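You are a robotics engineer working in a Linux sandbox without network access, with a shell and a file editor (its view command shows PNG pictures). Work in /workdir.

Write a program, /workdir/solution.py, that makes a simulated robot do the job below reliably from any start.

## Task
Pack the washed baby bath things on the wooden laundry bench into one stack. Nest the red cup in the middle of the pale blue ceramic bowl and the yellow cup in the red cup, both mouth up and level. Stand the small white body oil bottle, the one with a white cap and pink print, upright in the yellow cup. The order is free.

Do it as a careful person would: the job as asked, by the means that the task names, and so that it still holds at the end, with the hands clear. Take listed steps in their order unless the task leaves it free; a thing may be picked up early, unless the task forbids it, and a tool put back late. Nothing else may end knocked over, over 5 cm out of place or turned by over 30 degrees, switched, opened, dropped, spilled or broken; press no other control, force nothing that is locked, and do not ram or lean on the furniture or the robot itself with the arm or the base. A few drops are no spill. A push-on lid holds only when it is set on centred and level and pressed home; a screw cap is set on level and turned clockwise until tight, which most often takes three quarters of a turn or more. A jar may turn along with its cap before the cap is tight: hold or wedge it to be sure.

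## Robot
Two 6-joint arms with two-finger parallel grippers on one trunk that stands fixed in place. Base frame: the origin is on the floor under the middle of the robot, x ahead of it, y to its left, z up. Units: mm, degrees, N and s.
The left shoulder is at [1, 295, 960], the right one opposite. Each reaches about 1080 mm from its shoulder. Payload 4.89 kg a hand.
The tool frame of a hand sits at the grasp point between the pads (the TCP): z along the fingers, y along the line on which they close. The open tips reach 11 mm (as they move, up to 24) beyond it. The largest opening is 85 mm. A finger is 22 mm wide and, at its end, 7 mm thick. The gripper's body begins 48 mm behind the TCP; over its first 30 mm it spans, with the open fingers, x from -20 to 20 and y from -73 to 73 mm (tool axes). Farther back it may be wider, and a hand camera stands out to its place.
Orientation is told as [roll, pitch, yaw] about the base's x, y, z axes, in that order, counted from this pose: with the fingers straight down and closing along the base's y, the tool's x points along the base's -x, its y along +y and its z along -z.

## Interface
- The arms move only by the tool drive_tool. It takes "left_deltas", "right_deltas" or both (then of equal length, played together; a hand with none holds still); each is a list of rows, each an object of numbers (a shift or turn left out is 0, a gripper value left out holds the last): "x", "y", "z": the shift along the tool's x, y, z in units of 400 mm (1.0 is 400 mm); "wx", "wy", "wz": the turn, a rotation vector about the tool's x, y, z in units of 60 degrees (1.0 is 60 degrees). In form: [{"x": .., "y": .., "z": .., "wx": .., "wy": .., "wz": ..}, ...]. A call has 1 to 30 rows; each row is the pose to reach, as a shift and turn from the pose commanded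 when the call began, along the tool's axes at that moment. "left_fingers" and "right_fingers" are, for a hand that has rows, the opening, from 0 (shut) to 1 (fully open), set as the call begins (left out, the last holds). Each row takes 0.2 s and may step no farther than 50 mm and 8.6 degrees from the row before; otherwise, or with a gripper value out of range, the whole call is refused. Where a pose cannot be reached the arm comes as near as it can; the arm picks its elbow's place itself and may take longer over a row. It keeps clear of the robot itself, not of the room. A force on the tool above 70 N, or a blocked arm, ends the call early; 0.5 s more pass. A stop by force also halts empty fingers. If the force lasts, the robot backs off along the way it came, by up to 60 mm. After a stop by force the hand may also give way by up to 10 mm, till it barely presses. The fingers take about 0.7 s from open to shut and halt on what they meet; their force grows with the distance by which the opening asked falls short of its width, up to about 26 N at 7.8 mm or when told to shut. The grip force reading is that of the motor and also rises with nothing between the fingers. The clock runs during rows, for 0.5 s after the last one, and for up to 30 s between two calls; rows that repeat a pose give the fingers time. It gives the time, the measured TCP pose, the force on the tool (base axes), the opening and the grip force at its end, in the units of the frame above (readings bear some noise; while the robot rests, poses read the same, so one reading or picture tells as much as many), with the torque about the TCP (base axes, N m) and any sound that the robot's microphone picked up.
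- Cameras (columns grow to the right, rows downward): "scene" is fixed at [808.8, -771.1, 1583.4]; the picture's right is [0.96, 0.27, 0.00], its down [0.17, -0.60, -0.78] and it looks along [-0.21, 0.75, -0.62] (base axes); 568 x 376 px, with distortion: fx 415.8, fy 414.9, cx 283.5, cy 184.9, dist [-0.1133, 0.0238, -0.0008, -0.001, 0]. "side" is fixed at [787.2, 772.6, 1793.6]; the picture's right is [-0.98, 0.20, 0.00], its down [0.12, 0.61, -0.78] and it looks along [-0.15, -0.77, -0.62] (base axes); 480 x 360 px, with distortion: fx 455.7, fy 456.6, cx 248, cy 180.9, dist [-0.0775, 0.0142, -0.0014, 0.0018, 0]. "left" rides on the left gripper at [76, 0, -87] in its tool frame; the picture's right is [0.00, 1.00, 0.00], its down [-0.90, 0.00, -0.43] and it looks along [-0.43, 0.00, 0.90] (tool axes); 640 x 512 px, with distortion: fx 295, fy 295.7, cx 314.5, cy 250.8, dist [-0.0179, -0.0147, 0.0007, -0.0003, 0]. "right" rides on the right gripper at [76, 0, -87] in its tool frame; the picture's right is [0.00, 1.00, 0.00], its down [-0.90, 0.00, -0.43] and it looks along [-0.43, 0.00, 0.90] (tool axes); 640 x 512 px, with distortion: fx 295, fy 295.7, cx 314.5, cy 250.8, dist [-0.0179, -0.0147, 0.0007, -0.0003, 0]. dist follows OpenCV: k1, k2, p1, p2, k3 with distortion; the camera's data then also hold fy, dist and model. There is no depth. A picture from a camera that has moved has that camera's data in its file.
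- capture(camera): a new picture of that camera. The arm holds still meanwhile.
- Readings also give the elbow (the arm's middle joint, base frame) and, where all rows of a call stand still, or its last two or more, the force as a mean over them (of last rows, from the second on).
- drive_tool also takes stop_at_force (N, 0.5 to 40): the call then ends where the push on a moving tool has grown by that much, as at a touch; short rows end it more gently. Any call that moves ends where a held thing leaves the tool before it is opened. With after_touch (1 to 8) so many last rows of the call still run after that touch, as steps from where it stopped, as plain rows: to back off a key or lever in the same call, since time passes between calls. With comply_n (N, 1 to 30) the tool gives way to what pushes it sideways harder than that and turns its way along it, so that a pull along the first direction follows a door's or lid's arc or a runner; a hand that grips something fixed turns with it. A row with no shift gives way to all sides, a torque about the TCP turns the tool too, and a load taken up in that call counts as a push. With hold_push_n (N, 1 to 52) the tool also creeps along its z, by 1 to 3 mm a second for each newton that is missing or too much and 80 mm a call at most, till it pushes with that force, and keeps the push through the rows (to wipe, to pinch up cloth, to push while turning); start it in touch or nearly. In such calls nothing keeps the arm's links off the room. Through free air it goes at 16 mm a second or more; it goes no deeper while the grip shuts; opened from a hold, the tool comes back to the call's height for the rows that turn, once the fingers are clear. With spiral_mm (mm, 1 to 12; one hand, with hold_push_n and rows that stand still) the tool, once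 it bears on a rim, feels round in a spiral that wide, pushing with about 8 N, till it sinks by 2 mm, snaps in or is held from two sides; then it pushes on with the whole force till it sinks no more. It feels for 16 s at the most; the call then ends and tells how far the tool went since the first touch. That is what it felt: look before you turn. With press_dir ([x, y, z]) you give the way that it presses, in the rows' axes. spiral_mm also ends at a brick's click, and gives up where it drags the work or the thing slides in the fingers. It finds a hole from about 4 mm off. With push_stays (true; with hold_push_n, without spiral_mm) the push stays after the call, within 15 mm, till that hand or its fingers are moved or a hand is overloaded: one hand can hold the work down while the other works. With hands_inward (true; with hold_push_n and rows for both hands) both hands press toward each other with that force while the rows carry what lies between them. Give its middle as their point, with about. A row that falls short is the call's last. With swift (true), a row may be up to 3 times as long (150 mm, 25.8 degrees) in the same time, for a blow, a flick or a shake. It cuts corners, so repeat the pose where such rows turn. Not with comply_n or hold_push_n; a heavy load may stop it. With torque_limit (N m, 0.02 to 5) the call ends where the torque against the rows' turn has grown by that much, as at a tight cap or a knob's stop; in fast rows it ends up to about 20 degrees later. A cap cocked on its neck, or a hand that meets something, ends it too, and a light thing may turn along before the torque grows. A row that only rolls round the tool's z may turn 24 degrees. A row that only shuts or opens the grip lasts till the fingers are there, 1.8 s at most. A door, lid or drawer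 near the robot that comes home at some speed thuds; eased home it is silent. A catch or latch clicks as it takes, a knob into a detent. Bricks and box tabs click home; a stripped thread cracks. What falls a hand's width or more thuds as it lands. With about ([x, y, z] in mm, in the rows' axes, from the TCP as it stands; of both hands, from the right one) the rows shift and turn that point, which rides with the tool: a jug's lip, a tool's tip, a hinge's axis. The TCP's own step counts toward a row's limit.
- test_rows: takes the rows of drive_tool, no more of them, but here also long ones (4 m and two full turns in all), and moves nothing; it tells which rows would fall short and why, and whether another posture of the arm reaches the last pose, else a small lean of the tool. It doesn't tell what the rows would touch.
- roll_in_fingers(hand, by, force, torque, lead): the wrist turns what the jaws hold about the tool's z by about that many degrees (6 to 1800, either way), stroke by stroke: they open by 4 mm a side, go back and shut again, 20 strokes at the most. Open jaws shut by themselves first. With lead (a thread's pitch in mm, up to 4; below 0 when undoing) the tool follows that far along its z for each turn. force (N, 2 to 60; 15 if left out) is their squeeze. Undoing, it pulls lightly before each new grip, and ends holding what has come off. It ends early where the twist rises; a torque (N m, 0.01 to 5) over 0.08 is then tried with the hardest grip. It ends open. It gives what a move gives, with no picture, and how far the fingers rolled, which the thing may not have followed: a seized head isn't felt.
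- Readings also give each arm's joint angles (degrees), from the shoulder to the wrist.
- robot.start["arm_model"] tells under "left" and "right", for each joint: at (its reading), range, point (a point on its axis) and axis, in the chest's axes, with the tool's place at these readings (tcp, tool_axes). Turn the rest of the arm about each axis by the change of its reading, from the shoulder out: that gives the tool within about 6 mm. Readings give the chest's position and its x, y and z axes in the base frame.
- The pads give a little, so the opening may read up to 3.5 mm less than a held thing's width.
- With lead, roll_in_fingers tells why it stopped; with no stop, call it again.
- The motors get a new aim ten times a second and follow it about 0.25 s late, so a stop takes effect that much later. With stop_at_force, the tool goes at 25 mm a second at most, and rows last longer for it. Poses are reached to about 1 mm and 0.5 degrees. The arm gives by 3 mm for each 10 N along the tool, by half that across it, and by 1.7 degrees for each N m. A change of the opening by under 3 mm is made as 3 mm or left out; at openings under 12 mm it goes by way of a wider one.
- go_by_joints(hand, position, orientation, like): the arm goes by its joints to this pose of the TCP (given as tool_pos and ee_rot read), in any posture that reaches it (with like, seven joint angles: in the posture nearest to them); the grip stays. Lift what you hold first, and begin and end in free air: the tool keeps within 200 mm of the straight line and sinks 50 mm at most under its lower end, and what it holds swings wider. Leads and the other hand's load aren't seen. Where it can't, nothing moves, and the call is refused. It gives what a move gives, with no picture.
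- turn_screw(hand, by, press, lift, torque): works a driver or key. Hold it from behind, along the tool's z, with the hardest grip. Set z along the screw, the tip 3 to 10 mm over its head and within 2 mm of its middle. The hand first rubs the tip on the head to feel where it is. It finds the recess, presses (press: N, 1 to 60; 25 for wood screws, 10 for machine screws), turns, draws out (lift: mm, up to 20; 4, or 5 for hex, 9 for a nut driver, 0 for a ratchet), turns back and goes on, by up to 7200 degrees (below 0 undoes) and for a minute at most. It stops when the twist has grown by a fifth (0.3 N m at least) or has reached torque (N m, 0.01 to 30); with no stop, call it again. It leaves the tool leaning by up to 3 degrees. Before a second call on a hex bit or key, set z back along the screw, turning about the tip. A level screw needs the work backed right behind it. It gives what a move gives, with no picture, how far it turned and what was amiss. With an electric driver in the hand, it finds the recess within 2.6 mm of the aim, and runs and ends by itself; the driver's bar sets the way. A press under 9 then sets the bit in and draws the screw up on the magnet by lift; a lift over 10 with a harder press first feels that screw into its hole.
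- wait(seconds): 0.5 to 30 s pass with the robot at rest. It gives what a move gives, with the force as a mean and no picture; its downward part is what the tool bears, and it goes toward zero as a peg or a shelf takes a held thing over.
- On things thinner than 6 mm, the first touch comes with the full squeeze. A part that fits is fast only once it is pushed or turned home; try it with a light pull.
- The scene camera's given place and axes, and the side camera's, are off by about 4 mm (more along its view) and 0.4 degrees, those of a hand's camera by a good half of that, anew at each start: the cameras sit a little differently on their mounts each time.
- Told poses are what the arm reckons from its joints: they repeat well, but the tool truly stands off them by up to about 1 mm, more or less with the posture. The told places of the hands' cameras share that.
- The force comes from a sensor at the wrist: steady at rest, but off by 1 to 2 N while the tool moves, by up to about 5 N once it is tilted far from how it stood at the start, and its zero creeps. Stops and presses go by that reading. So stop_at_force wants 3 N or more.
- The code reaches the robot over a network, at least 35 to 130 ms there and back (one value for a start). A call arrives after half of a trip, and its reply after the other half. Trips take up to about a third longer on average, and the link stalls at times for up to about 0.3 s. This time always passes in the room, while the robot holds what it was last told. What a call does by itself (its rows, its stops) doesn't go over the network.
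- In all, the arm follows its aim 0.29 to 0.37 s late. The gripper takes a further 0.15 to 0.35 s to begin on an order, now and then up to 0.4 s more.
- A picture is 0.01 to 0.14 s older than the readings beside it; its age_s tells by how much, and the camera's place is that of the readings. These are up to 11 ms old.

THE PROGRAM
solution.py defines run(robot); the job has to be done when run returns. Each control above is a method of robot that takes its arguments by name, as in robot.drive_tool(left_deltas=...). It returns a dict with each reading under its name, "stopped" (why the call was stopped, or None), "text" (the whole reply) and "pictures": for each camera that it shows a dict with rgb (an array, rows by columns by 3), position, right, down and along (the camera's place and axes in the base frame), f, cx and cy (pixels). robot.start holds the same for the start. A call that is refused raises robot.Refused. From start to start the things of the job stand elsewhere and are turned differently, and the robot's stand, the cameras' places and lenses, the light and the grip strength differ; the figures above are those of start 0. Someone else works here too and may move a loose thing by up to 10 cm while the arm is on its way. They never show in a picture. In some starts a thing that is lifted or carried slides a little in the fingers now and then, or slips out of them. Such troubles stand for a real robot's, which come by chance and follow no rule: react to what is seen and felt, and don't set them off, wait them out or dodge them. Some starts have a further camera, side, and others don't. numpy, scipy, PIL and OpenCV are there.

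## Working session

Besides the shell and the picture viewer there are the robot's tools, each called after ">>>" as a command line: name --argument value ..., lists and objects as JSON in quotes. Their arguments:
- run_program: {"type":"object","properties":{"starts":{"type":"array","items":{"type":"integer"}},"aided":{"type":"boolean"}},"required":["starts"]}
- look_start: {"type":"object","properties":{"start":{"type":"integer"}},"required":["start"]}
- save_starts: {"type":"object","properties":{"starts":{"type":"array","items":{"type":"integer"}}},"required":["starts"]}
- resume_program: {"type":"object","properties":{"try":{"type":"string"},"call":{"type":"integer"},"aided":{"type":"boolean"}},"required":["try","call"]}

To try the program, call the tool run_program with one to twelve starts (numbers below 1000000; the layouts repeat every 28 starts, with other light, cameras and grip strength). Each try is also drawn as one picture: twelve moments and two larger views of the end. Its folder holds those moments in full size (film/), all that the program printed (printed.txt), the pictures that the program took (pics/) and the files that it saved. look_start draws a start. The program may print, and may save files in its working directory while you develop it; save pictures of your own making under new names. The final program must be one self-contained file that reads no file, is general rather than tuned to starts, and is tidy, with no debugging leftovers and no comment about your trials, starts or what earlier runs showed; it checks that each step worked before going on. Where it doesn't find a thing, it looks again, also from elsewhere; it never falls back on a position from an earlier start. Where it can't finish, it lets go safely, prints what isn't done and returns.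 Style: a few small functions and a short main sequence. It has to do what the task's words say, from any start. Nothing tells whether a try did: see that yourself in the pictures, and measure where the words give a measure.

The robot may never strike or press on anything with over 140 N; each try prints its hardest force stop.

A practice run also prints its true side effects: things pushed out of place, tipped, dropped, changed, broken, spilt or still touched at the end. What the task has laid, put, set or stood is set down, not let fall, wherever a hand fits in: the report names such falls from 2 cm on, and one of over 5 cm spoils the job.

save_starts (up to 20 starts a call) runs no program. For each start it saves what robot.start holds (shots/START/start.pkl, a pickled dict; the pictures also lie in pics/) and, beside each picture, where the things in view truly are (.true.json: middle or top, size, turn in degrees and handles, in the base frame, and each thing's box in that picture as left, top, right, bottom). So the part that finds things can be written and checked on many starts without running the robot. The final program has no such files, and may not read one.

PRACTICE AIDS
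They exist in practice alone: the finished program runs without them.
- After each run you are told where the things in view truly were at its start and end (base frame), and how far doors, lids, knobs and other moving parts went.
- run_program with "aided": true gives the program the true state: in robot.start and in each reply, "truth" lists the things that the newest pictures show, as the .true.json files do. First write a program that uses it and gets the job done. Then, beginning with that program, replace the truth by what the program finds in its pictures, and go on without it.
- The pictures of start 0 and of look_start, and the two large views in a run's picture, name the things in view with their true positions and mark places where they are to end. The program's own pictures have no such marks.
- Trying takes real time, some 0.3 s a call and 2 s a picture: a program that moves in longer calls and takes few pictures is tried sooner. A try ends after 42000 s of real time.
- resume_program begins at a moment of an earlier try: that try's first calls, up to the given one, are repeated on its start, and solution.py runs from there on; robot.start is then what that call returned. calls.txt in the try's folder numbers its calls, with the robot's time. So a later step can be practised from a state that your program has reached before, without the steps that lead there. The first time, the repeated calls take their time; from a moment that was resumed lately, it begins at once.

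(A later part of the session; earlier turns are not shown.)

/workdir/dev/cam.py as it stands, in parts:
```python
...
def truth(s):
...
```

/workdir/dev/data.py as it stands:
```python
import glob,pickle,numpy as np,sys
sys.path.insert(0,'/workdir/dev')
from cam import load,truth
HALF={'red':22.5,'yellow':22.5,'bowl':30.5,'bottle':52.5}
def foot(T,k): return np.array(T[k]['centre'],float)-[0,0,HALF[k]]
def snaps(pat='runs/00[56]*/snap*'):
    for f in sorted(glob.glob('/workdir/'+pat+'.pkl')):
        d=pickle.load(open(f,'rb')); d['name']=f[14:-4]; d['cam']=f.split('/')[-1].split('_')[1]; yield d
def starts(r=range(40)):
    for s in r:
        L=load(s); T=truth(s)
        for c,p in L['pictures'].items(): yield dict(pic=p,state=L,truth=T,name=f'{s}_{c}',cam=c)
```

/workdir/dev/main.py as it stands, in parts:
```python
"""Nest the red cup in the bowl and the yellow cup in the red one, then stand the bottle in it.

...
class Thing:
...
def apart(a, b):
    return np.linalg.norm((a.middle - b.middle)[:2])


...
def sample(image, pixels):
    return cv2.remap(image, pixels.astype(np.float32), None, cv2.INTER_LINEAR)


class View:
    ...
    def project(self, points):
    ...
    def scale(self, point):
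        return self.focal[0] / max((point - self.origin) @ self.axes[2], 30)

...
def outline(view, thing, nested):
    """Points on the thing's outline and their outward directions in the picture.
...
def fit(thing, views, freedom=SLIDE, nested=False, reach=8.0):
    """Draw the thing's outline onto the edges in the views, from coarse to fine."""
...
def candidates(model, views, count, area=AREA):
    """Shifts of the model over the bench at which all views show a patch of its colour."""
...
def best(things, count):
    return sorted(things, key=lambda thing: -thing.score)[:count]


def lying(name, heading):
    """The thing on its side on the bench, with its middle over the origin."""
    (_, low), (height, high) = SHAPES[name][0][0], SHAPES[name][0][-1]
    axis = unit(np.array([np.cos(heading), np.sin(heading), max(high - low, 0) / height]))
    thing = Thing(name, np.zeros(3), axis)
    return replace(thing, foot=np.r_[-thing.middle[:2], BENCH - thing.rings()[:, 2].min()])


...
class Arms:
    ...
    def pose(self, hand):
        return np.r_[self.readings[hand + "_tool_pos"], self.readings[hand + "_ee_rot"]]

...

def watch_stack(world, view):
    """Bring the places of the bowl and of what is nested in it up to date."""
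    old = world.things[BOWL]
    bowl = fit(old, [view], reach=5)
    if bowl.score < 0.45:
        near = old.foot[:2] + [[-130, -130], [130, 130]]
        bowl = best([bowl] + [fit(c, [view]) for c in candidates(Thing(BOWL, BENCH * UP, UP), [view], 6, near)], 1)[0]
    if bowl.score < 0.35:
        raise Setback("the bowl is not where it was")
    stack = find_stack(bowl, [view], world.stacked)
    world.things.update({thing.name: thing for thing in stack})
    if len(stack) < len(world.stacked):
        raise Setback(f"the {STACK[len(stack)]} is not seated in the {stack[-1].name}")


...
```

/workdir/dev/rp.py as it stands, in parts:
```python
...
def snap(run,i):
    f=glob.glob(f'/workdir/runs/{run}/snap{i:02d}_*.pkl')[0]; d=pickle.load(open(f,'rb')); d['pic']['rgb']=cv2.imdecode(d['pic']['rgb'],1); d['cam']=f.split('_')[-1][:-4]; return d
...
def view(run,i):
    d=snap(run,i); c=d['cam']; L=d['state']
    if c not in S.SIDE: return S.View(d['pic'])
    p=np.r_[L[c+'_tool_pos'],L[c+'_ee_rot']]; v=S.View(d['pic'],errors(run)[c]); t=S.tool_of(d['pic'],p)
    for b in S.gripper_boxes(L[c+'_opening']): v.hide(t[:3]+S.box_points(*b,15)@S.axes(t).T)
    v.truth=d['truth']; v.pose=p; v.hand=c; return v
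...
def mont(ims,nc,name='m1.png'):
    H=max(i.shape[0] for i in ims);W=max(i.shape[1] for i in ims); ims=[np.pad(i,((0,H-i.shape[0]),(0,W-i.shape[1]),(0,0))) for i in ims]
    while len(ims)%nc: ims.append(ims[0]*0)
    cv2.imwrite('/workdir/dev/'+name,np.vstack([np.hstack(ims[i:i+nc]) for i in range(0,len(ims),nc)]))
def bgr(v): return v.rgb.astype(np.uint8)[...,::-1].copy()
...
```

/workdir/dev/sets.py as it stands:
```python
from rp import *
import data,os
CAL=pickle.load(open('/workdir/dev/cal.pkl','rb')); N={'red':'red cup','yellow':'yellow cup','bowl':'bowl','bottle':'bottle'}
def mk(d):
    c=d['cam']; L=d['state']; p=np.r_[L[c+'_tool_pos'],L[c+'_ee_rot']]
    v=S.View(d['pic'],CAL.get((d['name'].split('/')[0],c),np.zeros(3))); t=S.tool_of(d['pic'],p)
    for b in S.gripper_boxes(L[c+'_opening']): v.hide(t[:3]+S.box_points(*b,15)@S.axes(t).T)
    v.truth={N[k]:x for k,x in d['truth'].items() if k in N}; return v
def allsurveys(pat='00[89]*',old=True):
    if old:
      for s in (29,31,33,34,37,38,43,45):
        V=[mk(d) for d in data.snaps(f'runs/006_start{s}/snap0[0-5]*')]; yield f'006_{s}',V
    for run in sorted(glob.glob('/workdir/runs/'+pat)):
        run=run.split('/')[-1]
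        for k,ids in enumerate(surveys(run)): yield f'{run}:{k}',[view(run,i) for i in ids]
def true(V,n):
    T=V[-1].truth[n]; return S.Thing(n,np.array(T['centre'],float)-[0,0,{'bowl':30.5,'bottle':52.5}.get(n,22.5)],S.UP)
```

```bash
cd /workdir; for s in 108 111 114 115 116 118 119; do echo == $s; grep -E '^(survey|!! [^p]|plan_transfer|sight)' runs/010_start$s/log.txt | sed -e "s/tilt 0 //g; s/\.0\([],]\)/\1/g; s/'//g; s/red cup/red/g; s/yellow cup/yel/g" | grep -E 'survey|!!|bottle' | sed -E 's/ err \[[^]]*\], /, /g' | cut -c1-230; done
```

```text
== 108
survey ([bowl], [bowl@[714, 47, 930] sc 0.73, red@[862, 161, 922] sc 0.70, yel@[668, -188, 922] sc 0.62, bottle@[998, 115, 955] sc 0.55 err [-1.3, 1.3, 0.5]])
plan_transfer (bottle, left, 14.6, [0, -35, -10], None, room, 19.5)
sight bottle@[998, 115, 955] sc 0.66 err [-1, 0.9, 0.5]
!! sight the bottle is not where it was
survey ([bowl, red, yel], [bowl@[714, 48, 930] sc 0.73, red@[716, 49, 926] sc 0.55, yel@[716, 49, 930] sc 0.81, bottle@[998, 116, 955] sc 0.51 err [-0.9, 1.6, 0.5]])
plan_transfer (bottle, left, 16.4, [0, -35, -40], None, room, 15.6)
sight bottle@[998, 115, 955] sc 0.67 err [-1, 1.3, 0.5]
sight bottle@[999, 115, 955] sc 0.62 err [-0.4, 1.4, 0.5]
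survey ([bowl, red, yel, bottle], [bowl@[715, 48, 930] sc 0.67, red@[716, 49, 926] sc 0.50, yel@[717, 49, 930] sc 0.55, bottle@[717, 49, 967] sc 0.61 err [-0.7, 0.4, 0.5]])
== 111
survey ([bowl], [bowl@[711, -23, 930] sc 0.68, red@[864, 60, 922] sc 0.69, yel@[713, -410, 922] sc 0.71, bottle@[944, -245, 955] sc 0.35 err [1.7, -1.8, 0.5]])
survey ([bowl, red], [bowl@[711, -23, 930] sc 0.66, red@[711, -23, 926] sc 0.77, yel@[725, -342, 922] sc 0.63, bottle@[944, -244, 955] sc 0.37 err [1.7, -1.3, 0.5]])
plan_transfer (bottle, right, 9.5, [-0, -15, 20], None, room, 27.2)
sight bottle@[943, -244, 955] sc 0.55 err [0.8, -1.2, 0.5]
sight bottle@[943, -244, 955] sc 0.52 err [0.9, -1, 0.5]
survey ([bowl, red, yel, bottle], [bowl@[711, -23, 930] sc 0.61, red@[711, -23, 926] sc 0.48, yel@[712, -24, 930] sc 0.54, bottle@[711, -25, 967] sc 0.56 err [0.3, -1.3, 0.5]])
== 114
survey ([bowl], [bowl@[693, 58, 930] sc 0.46, red@[834, 78, 922] sc 0.72, yel@[660, -163, 922] sc 0.39, bottle@[902, -54, 955] sc 0.28 err [2, 0.5, 0.5]])
!! sight the red is not where it was
!! survey the bowl is not to be seen
survey ([bowl], [bowl@[693, 58, 930] sc 0.44, red@[851, -17, 922] sc 0.72, yel@[661, -164, 922] sc 0.42 err [-0.3, -0.6, -0.5]])
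survey ([bowl, red, yel], [bowl@[693, 58, 930] sc 0.40, red@[692, 59, 926] sc 0.67, yel@[690, 59, 930] sc 0.60, bottle@[901, -54, 955] sc 0.28 err [0.7, 0.7, 0.5]])
plan_transfer (bottle, right, 10.7, [0, -25, 20], None, room, 33.0)
!! sight the bottle is not where it was
survey ([bowl, red, yel], [bowl@[692, 58, 930] sc 0.39, red@[691, 59, 926] sc 0.55, yel@[691, 59, 930] sc 0.63, bottle@[902, -54, 955] sc 0.26 err [2.2, 0.5, 0.5]])
plan_transfer (bottle, right, 11.7, [0, -25, 50], None, room, 35.4)
!! sight the bottle is not where it was
!! survey the bowl is not to be seen
survey ([bowl, red, yel], [bowl@[693, 58, 930] sc 0.43, red@[691, 60, 926] sc 0.52, yel@[691, 59, 930] sc 0.66, bottle@[901, -54, 955] sc 0.34 err [0.8, 1.3, 0.5]])
plan_transfer (bottle, right, 11.8, [0, -25, -10], None, room, 28.9)
sight bottle@[901, -55, 955] sc 0.54 err [0.6, 0.5, 0.5]
sight bottle@[901, -55, 955] sc 0.52 err [1.2, 0.3, 0.5]
survey ([bowl, red, yel, bottle], [bowl@[693, 58, 930] sc 0.40, red@[691, 59, 926] sc 0.65, yel@[690, 59, 930] sc 0.62, bottle@[691, 59, 967] sc 0.65 err [0.6, 0.9, 0.5]])
== 115
survey ([bowl], [bowl@[707, 67, 930] sc 0.71, red@[863, 109, 922] sc 0.71, yel@[661, -327, 922] sc 0.69, bottle@[1023, 64, 955] sc 0.57 err [-1.5, -0.9, 0.5]])
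!! sight the red is not where it was
survey ([bowl], [bowl@[708, 67, 930] sc 0.66, red@[815, 20, 922] sc 0.66, yel@[661, -328, 922] sc 0.66, bottle@[1024, 64, 955] sc 0.52 err [-1, -1, 0.5]])
plan_transfer (bottle, left, 18.5, [-0, -45, -10], None, room, 16.2)
sight bottle@[1025, 64, 955] sc 0.61 err [-0.1, -1, 0.5]
!! sight the bottle is not where it was
survey ([bowl, red, yel], [bowl@[706, 66, 930] sc 0.65, red@[706, 66, 926] sc 0.51, yel@[707, 66, 930] sc 0.83, bottle@[1024, 63, 955] sc 0.57 err [-1.4, -1.8, 0.5]])
plan_transfer (bottle, left, 43, [-0, -45, -10], None, room, 17.7)
sight bottle@[1025, 63, 955] sc 0.61 err [0.4, -1.5, 0.5]
!! sight the bottle is not where it was
survey ([bowl, red, yel], [bowl@[707, 66, 930] sc 0.67, red@[707, 66, 926] sc 0.66, yel@[707, 66, 930] sc 0.83, bottle@[1024, 64, 955] sc 0.49 err [-1.4, -1.3, 0.5]])
plan_transfer (bottle, left, 66.2, [0, -45, -40], None, room, -1.1)
sight bottle@[1025, 64, 955] sc 0.63 err [-0, -1, 0.5]
sight bottle@[1025, 64, 955] sc 0.60 err [-0, -0.7, 0.5]
survey ([bowl, red, yel, bottle], [bowl@[707, 66, 930] sc 0.64, red@[706, 66, 926] sc 0.54, yel@[707, 66, 930] sc 0.65, bottle@[708, 65, 967] sc 0.66 err [-0.4, -1.2, 0.5]])
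== 116
survey ([bowl], [bowl@[654, 48, 930] sc 0.44, red@[871, 48, 922] sc 0.59, yel@[607, -219, 922] sc 0.54 err [-0.9, -1.2, -0.5]])
!! survey the bowl is not to be seen
survey ([bowl, red, yel], [bowl@[653, 50, 930] sc 0.41, red@[654, 50, 926] sc 0.55, yel@[654, 49, 930] sc 0.62, bottle@[975, -16, 916] tilt 90 sc 0.39 err [177.8, -70.1, -36]])
!! survey the bowl is not to be seen
survey ([bowl, red, yel], [bowl@[654, 50, 930] sc 0.42, red@[655, 50, 926] sc 0.51, yel@[654, 49, 930] sc 0.65 err [0.3, -1, -0.5]])
!! survey the bowl is not to be seen
survey ([bowl, red, yel], [bowl@[653, 50, 930] sc 0.38, red@[654, 50, 926] sc 0.55, yel@[654, 49, 930] sc 0.60, bottle@[971, -18, 916] tilt 90 sc 0.39 err [178.8, -72, -36]])
plan_transfer (bottle, left, 160.5, [-0, -45, -3], None, room, -15.9)
sight bottle@[976, -15, 916] tilt 90 sc 0.55 err [183.4, -69.2, -36]
survey ([bowl, red, yel], [bowl@[654, 51, 930] sc 0.52, red@[655, 50, 926] sc 0.68, yel@[653, 49, 930] sc 0.58 err [-0.6, -1.5, -0.5]])
== 118
survey ([bowl], [bowl@[818, -65, 930] sc 0.59, red@[812, 61, 922] sc 0.71, yel@[644, -56, 922] sc 0.46, bottle@[1008, -18, 955] sc 0.60 err [-2.5, 0.2, 0.5]])
plan_transfer (bottle, right, 25.9, [0, -45, 40], None, room, 11.7)
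sight bottle@[1009, -17, 955] sc 0.66 err [-1.8, 0.7, 0.5]
!! sight the bottle is not where it was
survey ([bowl, red, yel], [bowl@[818, -67, 930] sc 0.50, red@[816, -67, 926] sc 0.48, yel@[819, -67, 930] sc 0.78, bottle@[1008, -18, 955] sc 0.58 err [-3.1, 0.4, 0.5]])
plan_transfer (bottle, right, 53.6, [0, -45, 40], None, room, 10.1)
sight bottle@[1009, -17, 955] sc 0.64 err [-1.8, 0.9, 0.5]
!! sight the bottle is not where it was
survey ([bowl, red, yel], [bowl@[818, -66, 930] sc 0.50, red@[814, -65, 926] sc 0.48, yel@[818, -66, 930] sc 0.75, bottle@[1009, -17, 955] sc 0.63 err [-2.4, 1.3, 0.5]])
plan_transfer (bottle, right, 52.4, [0, -45, 10], None, room, 2.1)
sight bottle@[1010, -16, 955] sc 0.66 err [-1.1, 1.7, 0.5]
!! sight the bottle is not where it was
survey ([bowl, red, yel], [bowl@[818, -66, 930] sc 0.50, red@[817, -66, 926] sc 0.48, yel@[818, -66, 930] sc 0.78, bottle@[1008, -18, 955] sc 0.54 err [-3, 0.3, 0.5]])
plan_transfer (bottle, right, 90, [-0, -55, -10], None, room, 0.1)
sight bottle@[1009, -17, 955] sc 0.62 err [-2.4, 1.4, 0.5]
!! sight the bottle is not where it was
survey ([bowl, red, yel], [bowl@[818, -67, 930] sc 0.54, red@[816, -66, 926] sc 0.47, yel@[819, -66, 930] sc 0.77, bottle@[1009, -18, 955] sc 0.60 err [-2.3, 0.1, 0.5]])
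plan_transfer (bottle, right, 77.2, [0, -45, 40], None, room, 11.0)
sight bottle@[1009, -17, 955] sc 0.66 err [-2, 0.9, 0.5]
!! sight the bottle is not where it was
survey ([bowl, red, yel], [bowl@[818, -67, 930] sc 0.54, red@[816, -66, 926] sc 0.48, yel@[819, -67, 930] sc 0.79, bottle@[1008, -18, 955] sc 0.57 err [-3.4, 0.2, 0.5]])
plan_transfer (bottle, right, 103.9, [0, -45, 40], None, room, 9.8)
sight bottle@[1009, -17, 955] sc 0.64 err [-2, 0.7, 0.5]
!! sight the bottle is not where it was
survey ([bowl, red, yel], [bowl@[818, -66, 930] sc 0.47, red@[814, -65, 926] sc 0.47, yel@[818, -66, 930] sc 0.75, bottle@[1008, -17, 955] sc 0.62 err [-2.7, 1.2, 0.5]])
plan_transfer (bottle, right, 103.1, [0, -45, 10], None, room, 1.9)
sight bottle@[1010, -17, 955] sc 0.65 err [-1.2, 1.5, 0.5]
!! sight the bottle is not where it was
survey ([bowl, red, yel], [bowl@[818, -66, 930] sc 0.49, red@[817, -66, 926] sc 0.49, yel@[819, -66, 930] sc 0.78, bottle@[1008, -18, 955] sc 0.54 err [-2.8, 0.2, 0.5]])
plan_transfer (bottle, right, 127.6, [0, -45, 40], None, room, 10.6)
sight bottle@[1009, -17, 955] sc 0.62 err [-2, 0.6, 0.5]
!! sight the bottle is not where it was
== 119
survey ([bowl], [bowl@[678, 26, 930] sc 0.68, red@[819, -13, 922] sc 0.66, yel@[628, -377, 922] sc 0.64, bottle@[923, 24, 955] sc 0.59 err [-2.2, 0.9, 0.5]])
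plan_transfer (bottle, left, 13.5, [0, -35, 0], None, room, 20.8)
sight bottle@[924, 23, 955] sc 0.64 err [-1, -0.2, 0.5]
!! sight the bottle is not where it was
survey ([bowl, red, yel], [bowl@[678, 26, 930] sc 0.63, red@[678, 25, 926] sc 0.53, yel@[678, 26, 930] sc 0.77, bottle@[923, 24, 955] sc 0.54 err [-1.8, 0.6, 0.5]])
plan_transfer (bottle, right, 13.8, [0, -35, 30], None, room, 34.5)
sight bottle@[924, 23, 955] sc 0.66 err [-1.2, 0.1, 0.5]
sight bottle@[924, 23, 955] sc 0.61 err [-0.8, 0.5, 0.5]
survey ([bowl, red, yel], [bowl@[678, 26, 930] sc 0.60, red@[677, 26, 926] sc 0.49, yel@[678, 26, 930] sc 0.78, bottle@[880, -10, 916] tilt 90 sc 0.62 err [-1.7, -0.4, 2]])
plan_transfer (bottle, right, 62.2, [-0, -25, 22], None, room, 5.5)
sight bottle@[880, -11, 916] tilt 90 sc 0.69 err [-2, -0.8, 2]
sight bottle@[879, -11, 916] tilt 90 sc 0.69 err [-2.6, -1, 2]
survey ([bowl, red, yel], [bowl@[678, 26, 930] sc 0.67, red@[678, 25, 926] sc 0.52, yel@[678, 26, 930] sc 0.78, bottle@[663, -90, 955] sc 0.46 err [-0.8, 0.2, 0.5]])
plan_transfer (bottle, right, 3.1, [0, 0, 30], None, room, 19.0)
sight bottle@[663, -90, 955] sc 0.58 err [-0.8, 0.1, 0.5]
!! sight the bottle is not where it was
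survey ([bowl, red, yel], [bowl@[678, 26, 930] sc 0.62, red@[678, 25, 926] sc 0.53, yel@[678, 26, 930] sc 0.77, bottle@[663, -90, 955] sc 0.48 err [-1.1, 0.4, 0.5]])
plan_transfer (bottle, right, 3.5, [0, 0, 60], None, room, 33.5)
sight bottle@[663, -90, 955] sc 0.61 err [-0.9, -0.1, 0.5]
sight bottle@[663, -90, 955] sc 0.58 err [-0.8, -0.1, 0.5]
survey ([bowl, red, yel, bottle], [bowl@[678, 26, 930] sc 0.58, red@[678, 26, 926] sc 0.48, yel@[679, 26, 930] sc 0.54, bottle@[680, 26, 967] sc 0.55 err [-0.5, 1.1, 0.5]])
```

```bash
cd /workdir/dev; cat > t17.py <<'E'
from sets import *
def before(run,key):
    out=[];last=None
    for l in open(f'/workdir/runs/{run}/log.txt'):
        m=re.search(r'snap(\d+)',l)
        if m: last=int(m[1])
        if l.startswith(key): out.append(last)
    return out
if __name__=='__main__':
  ims=[]
  for run,ids in (('010_start114',(2,5)),('010_start116',(2,5))):
    for i in ids: ims.append(bgr(view(run,i)))
  for run,k in (('010_start114',0),('010_start118',0),('010_start108',0),('010_start115',0),('010_start119',1)):
    ims.append(bgr(view(run,before(run,'!! sight the bottle')[k])))
  mont(ims,3)
E
python t17.py
```

```text
(no output)
```

View /workdir/dev/m1.png

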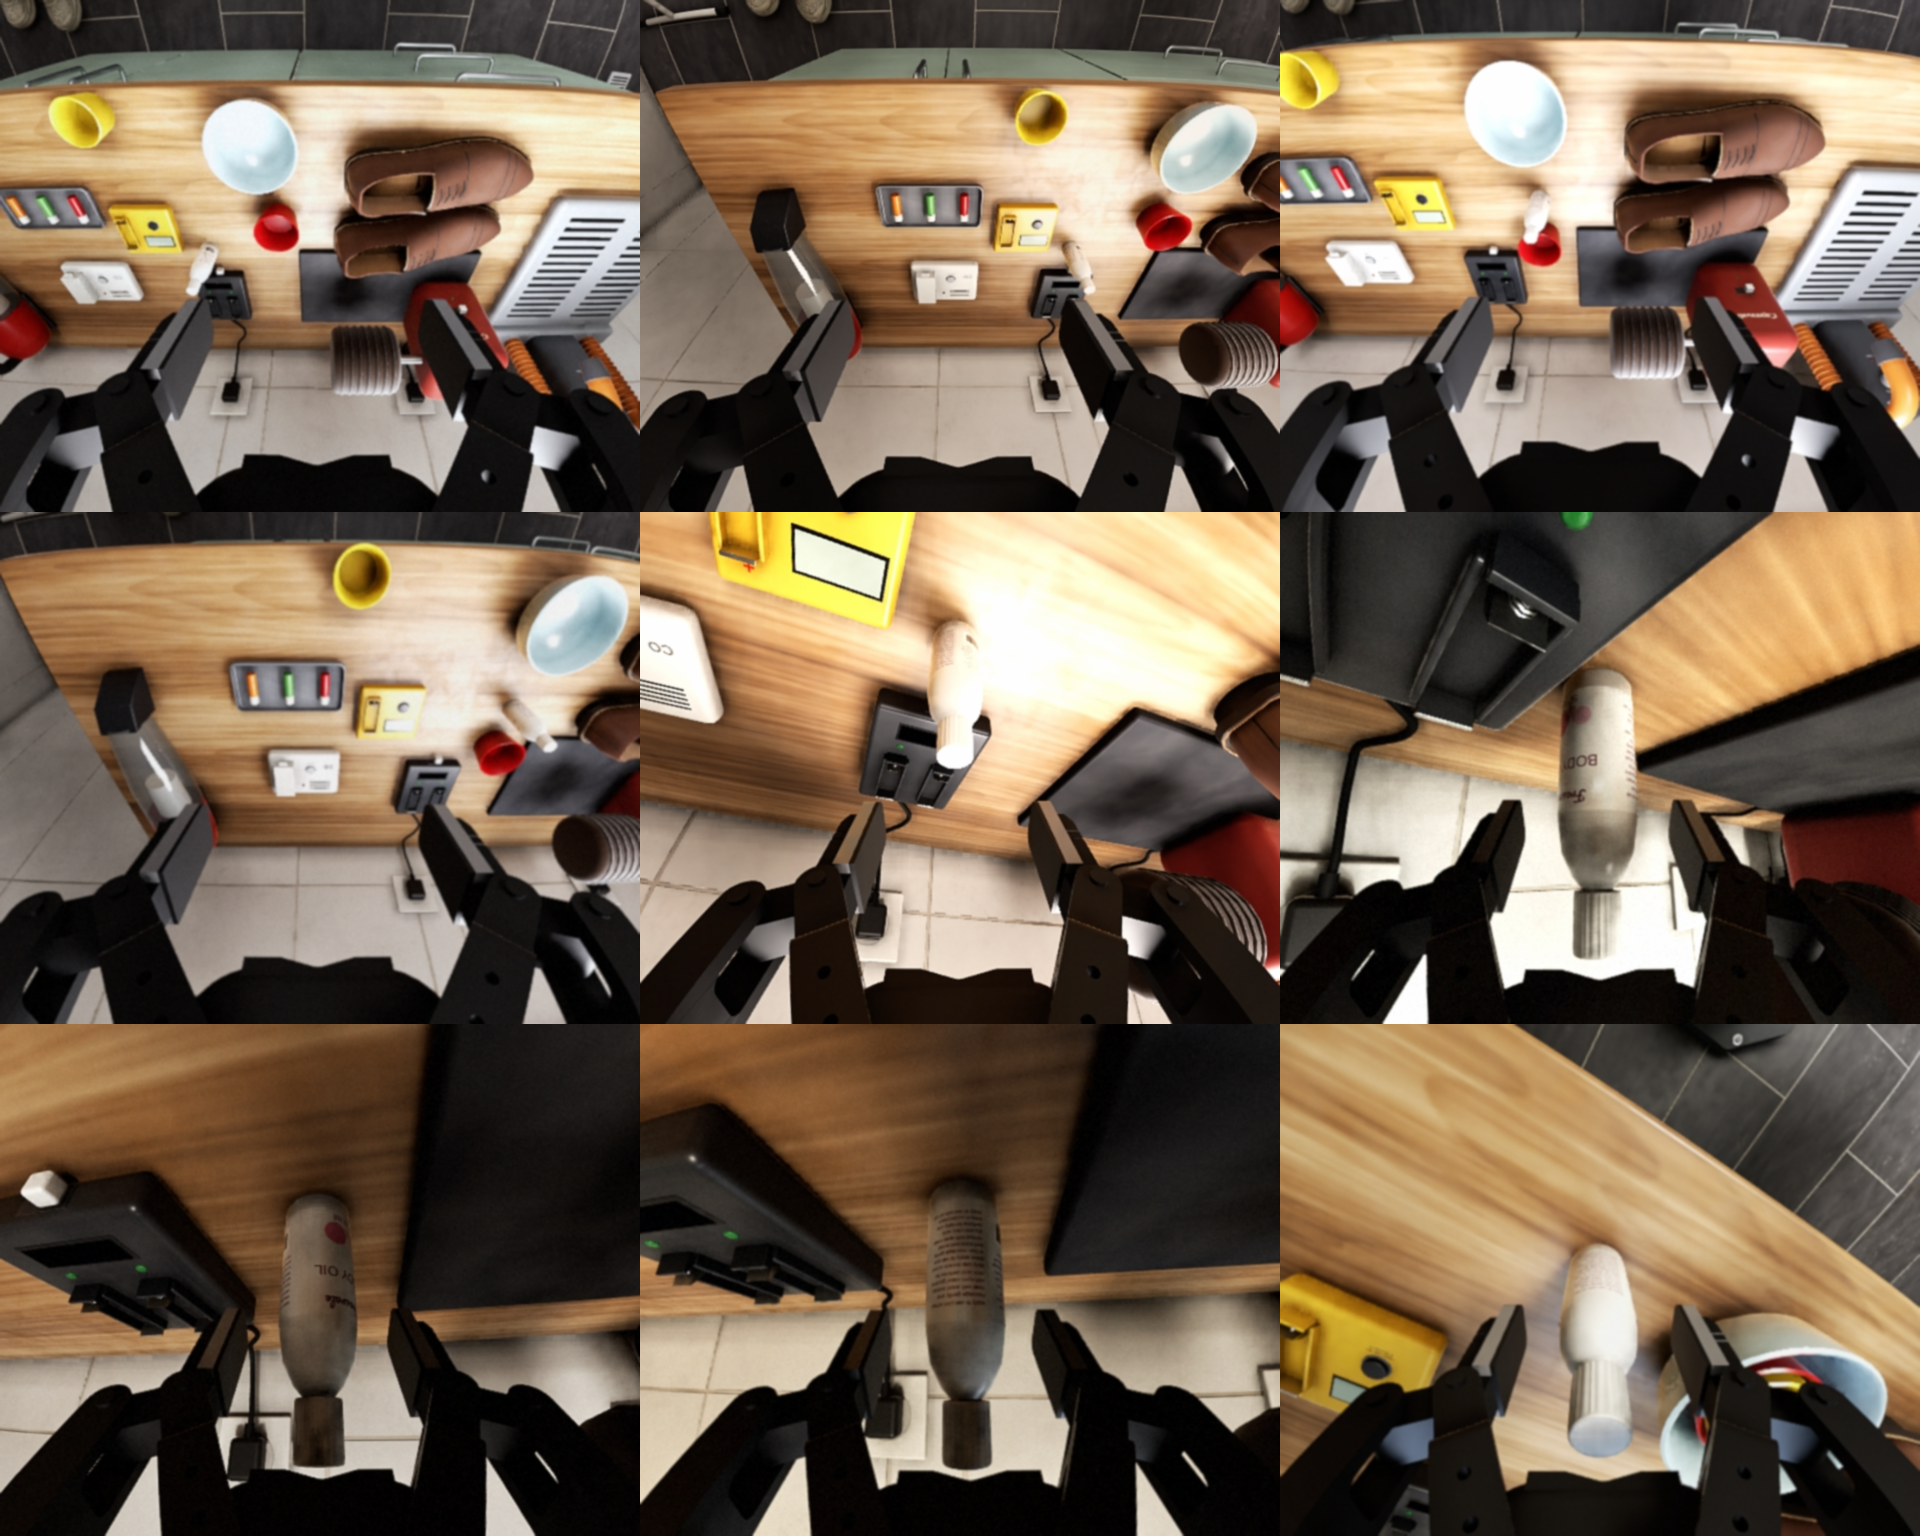

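```bash
cd /workdir/dev; cat > b1.py <<'E'
# collect profiles: kind, name, tag, true profiles, rival profiles
from sets import *
from dataclasses import replace
import sys
def prof(vs,t,nested=False):
    out=[]
    for v in vs:
        pts,n=S.outline(v,t,nested); reach=1+(1 if len(vs)==1 else 2.5)*v.scale(t.middle)
        off=np.arange(-int(reach)-3,int(reach)+4.); px=v.project(pts)[:,None]+off[:,None]*n[:,None]; tg=np.c_[-n[:,1],n[:,0]][:,None]
        c,f=(S.sample(i,px) for i in (v.rgb,v.free)); d=S.sample(v.rgb,px+tg)-S.sample(v.rgb,px-tg); seen=(f[:,np.abs(off)==3]>.99).all(1)
        if seen.any(): out.append((c[seen].astype(np.float16),d[seen].astype(np.float16),f[seen].astype(np.float16)))
    return out
def events(run):
    last=None;k=0
    for l in open(f'/workdir/runs/{run}/log.txt'):
        m=re.search(r'snap(\d+)',l)
        if m: last=int(m[1])
        if l.startswith('plan_transfer'): k=0
        m=re.match(r'(?:!! )?sight (?:the )?(bottle|red cup|yellow cup)',l)
        if m: k+=1; yield f'sight{k}',m[1],last
        m=re.match(r'watch_load (bottle|red cup|yellow cup)',l)
        if m: yield 'load',m[1],last
        if 'watch_stack' in l: yield 'stack',None,last
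if __name__=='__main__':
  R=[]; rng=np.random.default_rng(0)
  if sys.argv[1]=='s':
    for tag,V in allsurveys('0[01][089]*'):
        vs=[V[i] for i in (0,2,3,5)]
        for n in S.STACK:
            if V[-1].truth[n]['tilt']>5: continue
            t=true(V,n)
            if t.foot[2]>903 and n!='bowl': R.append(('nest',n,tag,prof(vs,S.fit(t,vs,nested=True,reach=4),True),[],[])); continue
            up=[S.fit(c,vs) for c in S.candidates(S.Thing(n,S.BENCH*S.UP,S.UP),vs,8)]
            if not any(S.apart(x,t)<12 for x in up): print('MISSED',tag,n,flush=True)
            g=[c for h in np.arange(12)*np.pi/6 for c in S.candidates(S.lying(n,h),vs,3)] if n in('bottle','yellow cup') else []
            ly=[S.fit(c,vs,S.SWIVEL) for c in S.best(g,24)]
            R.append(('survey',n,tag,prof(vs,S.fit(t,vs)),[prof(vs,x) for x in S.best([x for x in up if S.apart(x,t)>14],4)],[prof(vs,x) for x in S.best([x for x in ly if S.apart(x,t)>40],6)]))
            if n!='bowl':
                h=true(V,S.STACK[S.STACK.index(n)-1])
                if h.foot[2]>903 or h.name=='bowl': R.append(('nest',n,tag,None,[prof(vs,S.fit(S.Thing(n,h.foot+4*S.UP,S.UP),vs,nested=True,reach=4),True)],[]))
  else:
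    for run in sorted(glob.glob('/workdir/runs/0[01][089]*')):
        run=run.split('/')[-1]
        if run[:3]<'008': continue
        for kind,n,i in events(run):
            if not kind.startswith('sight') or (run=='009_start107' and i>27): continue
            v=view(run,i)
            if v.truth[n]['tilt']>5: continue
            t=true([v],n); tr=S.fit(t,[v],reach=3)
            if S.apart(tr,t)>5: tr=t
            if np.linalg.norm((t.middle-v.pose[:3])[:2])>30: continue
            riv=[]
            for a in np.arange(8)*np.pi/4:
                x=S.fit(replace(t,foot=t.foot+rng.uniform(45,90)*np.array([np.cos(a),np.sin(a),0])),[v],reach=5)
                if S.apart(x,t)>25: riv.append(prof([v],x))
            R.append((kind,n,f'{run}:{i}',prof([v],tr),riv,[]))
  pickle.dump(R,open(f'prof_{sys.argv[1]}.pkl','wb'))
E
(python b1.py s & python b1.py c; wait) 2>&1 | tail -30; ls -la prof*
```

```text
MISSED 010_start114:1 bottle
MISSED 010_start116:1 bottle
MISSED 010_start116:2 bottle
MISSED 010_start116:3 bowl
MISSED 010_start116:3 bottle
MISSED 010_start116:4 bottle
MISSED 010_start116:5 bottle
MISSED 010_start116:6 bottle
MISSED 010_start116:7 bottle
-rw-r--r-- 1 agent agent     1742 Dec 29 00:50 prof.py
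-rw-r--r-- 1 agent agent 15584652 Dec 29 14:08 prof_c.pkl
-rw-r--r-- 1 agent agent 69034154 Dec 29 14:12 prof_s.pkl
```

```bash
cd /workdir/dev; cat > b2.py <<'E'
import pickle,numpy as np,itertools,sys
R=pickle.load(open('prof_s.pkl','rb'))+pickle.load(open('prof_c.pkl','rb'))
ramp=lambda x,a,b: np.clip((x-a)/(b-a),0,1)
def like(c,n):
    r,g,b=np.moveaxis(c+1,-1,0)
    return {'bowl':lambda:ramp(b/r,.7,.88)*ramp(b,40,90),'red cup':lambda:ramp((r-g)/(r+12),.36,.6),'yellow cup':lambda:ramp((g-b)/(g+12),.45,.65)*ramp(g/r,.58,.7),'bottle':lambda:ramp(b/r,.52,.9)*ramp(b,*BR)}[n]()
BR=(25,85)
def pre(P,n):
    out=[]
    for c,d,f in P:
        c,d,f=(x.astype(np.float32) for x in (c,d,f)); i,o=c[:,2:-4],c[:,4:-2]; lv=np.linalg.norm(i+o,axis=2)/2+60; l=like(c,n)
        out.append((np.linalg.norm(i-o,axis=2)/lv,np.linalg.norm(d[:,3:-3],axis=2)/lv,np.maximum(l[:,:-6],l[:,1:-5]),l[:,6:],f[:,:-6]*f[:,6:]))
    if not out: return np.zeros((5,1,1))
    W=max(x[0].shape[1] for x in out); return np.concatenate([np.pad(np.array(x),((0,0),(0,0),(0,W-x[0].shape[1]))) for x in out],1)
def sc(A,k,c,fl,pen,share):
    s,t,i,o,f=A
    e=s/(s+.1) if k==0 else s*s/(s*s+c*t*t+k*k)
    a=(e*(fl+(1-fl)*np.sqrt(i))*(1-pen*o**3)*f).max(1); a=np.sort(a)[:max(int(share*len(a)),1)]
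    return a.sum()/max(len(a),30)
def load(kind,n): return [(tag,pre(T,n) if T else None,[pre(x,n) for x in U],[pre(x,n) for x in L]) for k,m,tag,T,U,L in R if k==kind and m==n]
def ev(D,p):
    return np.array([[sc(T,*p) if T is not None else np.nan,max([sc(x,*p) for x in U]+[0]),max([sc(x,*p) for x in L]+[0])] for _,T,U,L in D])
if __name__=='__main__':
  for kind,n in (('survey','bottle'),('sight1','bottle'),('sight2','bottle')):
    D=load(kind,n); res=[]
    for p in [(0,0,0,.8,.5),(0,0,0,.8,1)]+list(itertools.product((.03,.05,.08),(0,4,12),(0,.5,1),(0,.4,.8),(.5,1))):
        X=ev(D,p); res.append((X[:,0].min()-X[:,1].max(),(X[:,0]-X[:,1]).min(),X[:,0].min(),np.median(X[:,0]),X[:,1].max(),X[:,2].max(),p))
    print(kind,n,len(D))
    for r in res[:2]+sorted(res,reverse=True)[:8]: print('  ',np.round(r[:6],2),r[6])
E
time python b2.py
```

```text
survey bottle 64
   [-0.17 -0.11  0.07  0.48  0.24  0.39] (0, 0, 0, 0.8, 0.5)
   [-0.23 -0.2   0.23  0.63  0.45  0.58] (0, 0, 0, 0.8, 1)
   [0.01 0.07 0.17 0.51 0.16 0.37] (0.03, 12, 0, 0, 0.5)
   [0.01 0.04 0.15 0.48 0.14 0.34] (0.05, 12, 0, 0, 0.5)
   [0.01 0.05 0.14 0.5  0.13 0.31] (0.03, 12, 0, 0.4, 0.5)
   [-0.    0.02  0.11  0.48  0.11  0.28] (0.05, 12, 0, 0.4, 0.5)
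   [-0.    0.03  0.47  0.72  0.47  0.64] (0.03, 12, 0, 0, 1)
   [-0.01  0.04  0.49  0.76  0.5   0.66] (0.03, 12, 0.5, 0, 1)
   [-0.02 -0.01  0.1   0.43  0.12  0.28] (0.08, 12, 0, 0, 0.5)
   [-0.02  0.1   0.22  0.58  0.24  0.39] (0.03, 12, 0.5, 0, 0.5)
sight1 bottle 36
   [-0.07  0.02  0.08  0.37  0.15  0.  ] (0, 0, 0, 0.8, 0.5)
   [-0.13 -0.02  0.26  0.55  0.39  0.  ] (0, 0, 0, 0.8, 1)
   [0.11 0.28 0.42 0.84 0.3  0.  ] (0.03, 4, 1, 0, 0.5)
   [0.1  0.22 0.3  0.76 0.2  0.  ] (0.03, 12, 1, 0, 0.5)
   [0.1  0.17 0.24 0.63 0.15 0.  ] (0.03, 12, 0.5, 0, 0.5)
   [0.09 0.22 0.32 0.7  0.23 0.  ] (0.03, 4, 0.5, 0, 0.5)
   [0.08 0.17 0.22 0.69 0.15 0.  ] (0.05, 12, 1, 0, 0.5)
   [0.07 0.28 0.6  0.87 0.52 0.  ] (0.03, 12, 1, 0, 1)
   [0.07 0.2  0.31 0.77 0.24 0.  ] (0.05, 4, 1, 0, 0.5)
   [0.07 0.23 0.36 0.82 0.29 0.  ] (0.03, 4, 1, 0.4, 0.5)
sight2 bottle 34
   [-0.11 -0.11  0.09  0.17  0.21  0.  ] (0, 0, 0, 0.8, 0.5)
   [-0.33 -0.33  0.17  0.36  0.5   0.  ] (0, 0, 0, 0.8, 1)
   [0.22 0.3  0.48 0.69 0.26 0.  ] (0.03, 12, 1, 0, 0.5)
   [0.21 0.28 0.4  0.5  0.19 0.  ] (0.05, 12, 1, 0.4, 0.5)
   [0.21 0.25 0.43 0.55 0.23 0.  ] (0.03, 12, 1, 0.4, 0.5)
   [0.2  0.31 0.42 0.63 0.22 0.  ] (0.05, 12, 1, 0, 0.5)
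   [0.18 0.27 0.46 0.58 0.27 0.  ] (0.05, 4, 1, 0.4, 0.5)
   [0.18 0.31 0.55 0.8  0.37 0.  ] (0.03, 4, 1, 0, 0.5)
   [0.18 0.35 0.48 0.73 0.3  0.  ] (0.05, 4, 1, 0, 0.5)
   [0.17 0.27 0.38 0.51 0.21 0.  ] (0.08, 4, 1, 0.4, 0.5)
real	0m8.064s
user	0m8.072s
sys	0m0.056s
```

>>> save_starts --starts '[114,116,105]'

```text
shots/114: start.pkl, pics/000_scene.true.json, pics/000_right.true.json, pics/000_left.true.json, pics/000_side.true.json
shots/116: start.pkl, pics/000_scene.true.json, pics/000_right.true.json, pics/000_left.true.json, pics/000_side.true.json
shots/105: start.pkl, pics/000_scene.true.json, pics/000_right.true.json, pics/000_left.true.json, pics/000_side.true.json
```

```bash
cd /workdir/dev; python - <<'E'
from rp import *
ims=[]
for s in (114,116,105):
    L=pickle.load(open(f'/workdir/shots/{s}/start.pkl','rb'))
    for c in ('scene','side'):
        ims.append(L['pictures'][c]['rgb'][...,::-1] if c in L['pictures'] else np.zeros((9,9,3),np.uint8))
mont(ims[::2]+ims[1::2],3)
E
```

```text
(no output)
```

View /workdir/dev/m1.png

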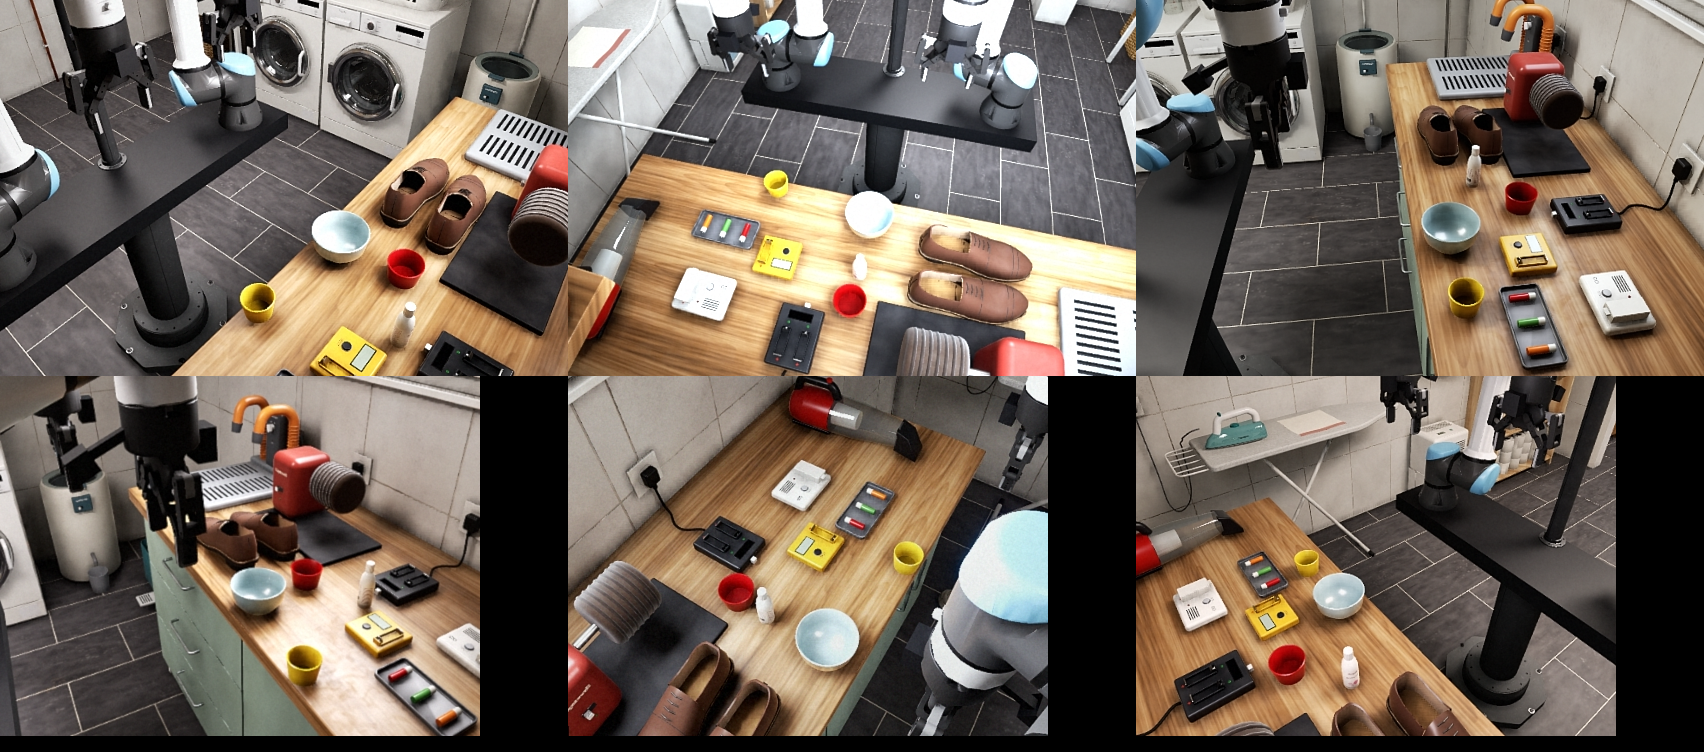

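```bash
cd /workdir/dev; cat > b3.py <<'E'
from b2 import *
from scipy import ndimage
def pre2(P,n): return [pre([p],n) for p in P]
def sc2(V,k,c,fl,pen,sm,share,mode):
    A=[]
    for s,t,i,o,f in V:
        e=s*s/(s*s+c*t*t+k*k)*(fl+(1-fl)*np.sqrt(i))*(1-pen*o**3)*f
        if sm>1: e=ndimage.uniform_filter1d(e,sm,0)
        A.append(e.max(1))
    if not A: return 0
    m=lambda a: np.sort(a)[:max(int(share*len(a)),1)].mean()
    if mode==0: a=np.concatenate(A); return m(a)*min(len(a)/60,1)
    return sum(m(a)*len(a) for a in A)/max(sum(map(len,A)),60)
def load2(kind,n): return [(tag,pre2(T,n) if T else None,[pre2(x,n) for x in U],[pre2(x,n) for x in L]) for k,m,tag,T,U,L in R if k==kind and m==n]
def ev2(D,p): return np.array([[sc2(T,*p) if T is not None else np.nan,max([sc2(x,*p) for x in U]+[0]),max([sc2(x,*p) for x in L]+[0])] for _,T,U,L in D])
if __name__=='__main__':
  for kind,n in (('survey','bottle'),('sight1','bottle'),('sight2','bottle')):
    D=load2(kind,n); res=[]
    for p in itertools.product((.015,.03),(6,15),(0,.5,1),(0,.4),(1,5,9),(.5,.75,1),(0,1) if kind=='survey' else (0,)):
        X=ev2(D,p); res.append((X[:,0].min()-X[:,1].max(),(X[:,0]-X[:,1]).min(),X[:,0].min(),np.median(X[:,0]),X[:,1].max(),X[:,2].max(),p))
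    print(kind,n,len(D))
    for r in sorted(res,reverse=True)[:10]: print('  ',np.round(r[:6],2),r[6])
E
time python b3.py
```

```text
survey bottle 64
   [0.06 0.16 0.42 0.69 0.36 0.57] (0.015, 15, 0.5, 0, 1, 0.75, 0)
   [0.06 0.16 0.42 0.69 0.36 0.56] (0.015, 15, 0.5, 0, 1, 0.75, 1)
   [0.06 0.13 0.38 0.63 0.33 0.52] (0.015, 15, 0.5, 0, 5, 0.75, 0)
   [0.06 0.12 0.48 0.73 0.42 0.61] (0.015, 6, 0.5, 0, 5, 0.75, 0)
   [0.05 0.12 0.48 0.73 0.43 0.61] (0.015, 6, 0.5, 0, 5, 0.75, 1)
   [0.05 0.12 0.38 0.62 0.32 0.5 ] (0.015, 15, 0.5, 0, 9, 0.75, 0)
   [0.05 0.12 0.38 0.63 0.33 0.52] (0.015, 15, 0.5, 0, 5, 0.75, 1)
   [0.05 0.12 0.47 0.72 0.42 0.59] (0.015, 6, 0.5, 0, 9, 0.75, 0)
   [0.05 0.12 0.38 0.62 0.33 0.5 ] (0.015, 15, 0.5, 0, 9, 0.75, 1)
   [0.05 0.11 0.47 0.72 0.43 0.59] (0.015, 6, 0.5, 0, 9, 0.75, 1)
sight1 bottle 36
   [0.14 0.28 0.46 0.81 0.32 0.  ] (0.015, 6, 1, 0, 5, 0.5, 0)
   [0.14 0.28 0.49 0.87 0.36 0.  ] (0.015, 6, 1, 0, 1, 0.5, 0)
   [0.13 0.22 0.36 0.71 0.23 0.  ] (0.015, 15, 1, 0, 5, 0.5, 0)
   [0.12 0.29 0.53 0.84 0.41 0.  ] (0.015, 15, 1, 0, 1, 0.75, 0)
   [0.12 0.21 0.36 0.78 0.24 0.  ] (0.015, 15, 1, 0, 1, 0.5, 0)
   [0.12 0.31 0.64 0.9  0.52 0.  ] (0.015, 6, 1, 0, 1, 0.75, 0)
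   [0.12 0.21 0.38 0.72 0.26 0.  ] (0.015, 6, 0.5, 0, 1, 0.5, 0)
   [0.12 0.25 0.47 0.77 0.35 0.  ] (0.015, 15, 1, 0, 5, 0.75, 0)
   [0.12 0.28 0.57 0.85 0.45 0.  ] (0.015, 6, 1, 0, 5, 0.75, 0)
   [0.12 0.25 0.46 0.76 0.34 0.  ] (0.015, 15, 1, 0, 9, 0.75, 0)
sight2 bottle 34
   [0.26 0.29 0.52 0.71 0.26 0.  ] (0.015, 15, 1, 0, 1, 0.5, 0)
   [0.23 0.3  0.46 0.66 0.24 0.  ] (0.03, 15, 1, 0, 1, 0.5, 0)
   [0.23 0.25 0.6  0.82 0.37 0.  ] (0.015, 6, 1, 0, 1, 0.5, 0)
   [0.21 0.25 0.42 0.53 0.21 0.  ] (0.03, 15, 1, 0.4, 1, 0.5, 0)
   [0.21 0.23 0.44 0.55 0.23 0.  ] (0.015, 15, 1, 0.4, 1, 0.5, 0)
   [0.2  0.26 0.67 0.79 0.46 0.  ] (0.015, 15, 1, 0, 1, 0.75, 0)
   [0.2  0.31 0.53 0.77 0.33 0.  ] (0.03, 6, 1, 0, 1, 0.5, 0)
   [0.19 0.27 0.62 0.76 0.42 0.  ] (0.03, 15, 1, 0, 1, 0.75, 0)
   [0.18 0.24 0.48 0.61 0.29 0.  ] (0.03, 6, 1, 0.4, 1, 0.5, 0)
   [0.18 0.18 0.58 0.66 0.39 0.  ] (0.015, 15, 1, 0, 9, 0.75, 0)
real	0m35.071s
user	0m35.008s
sys	0m0.116s
```

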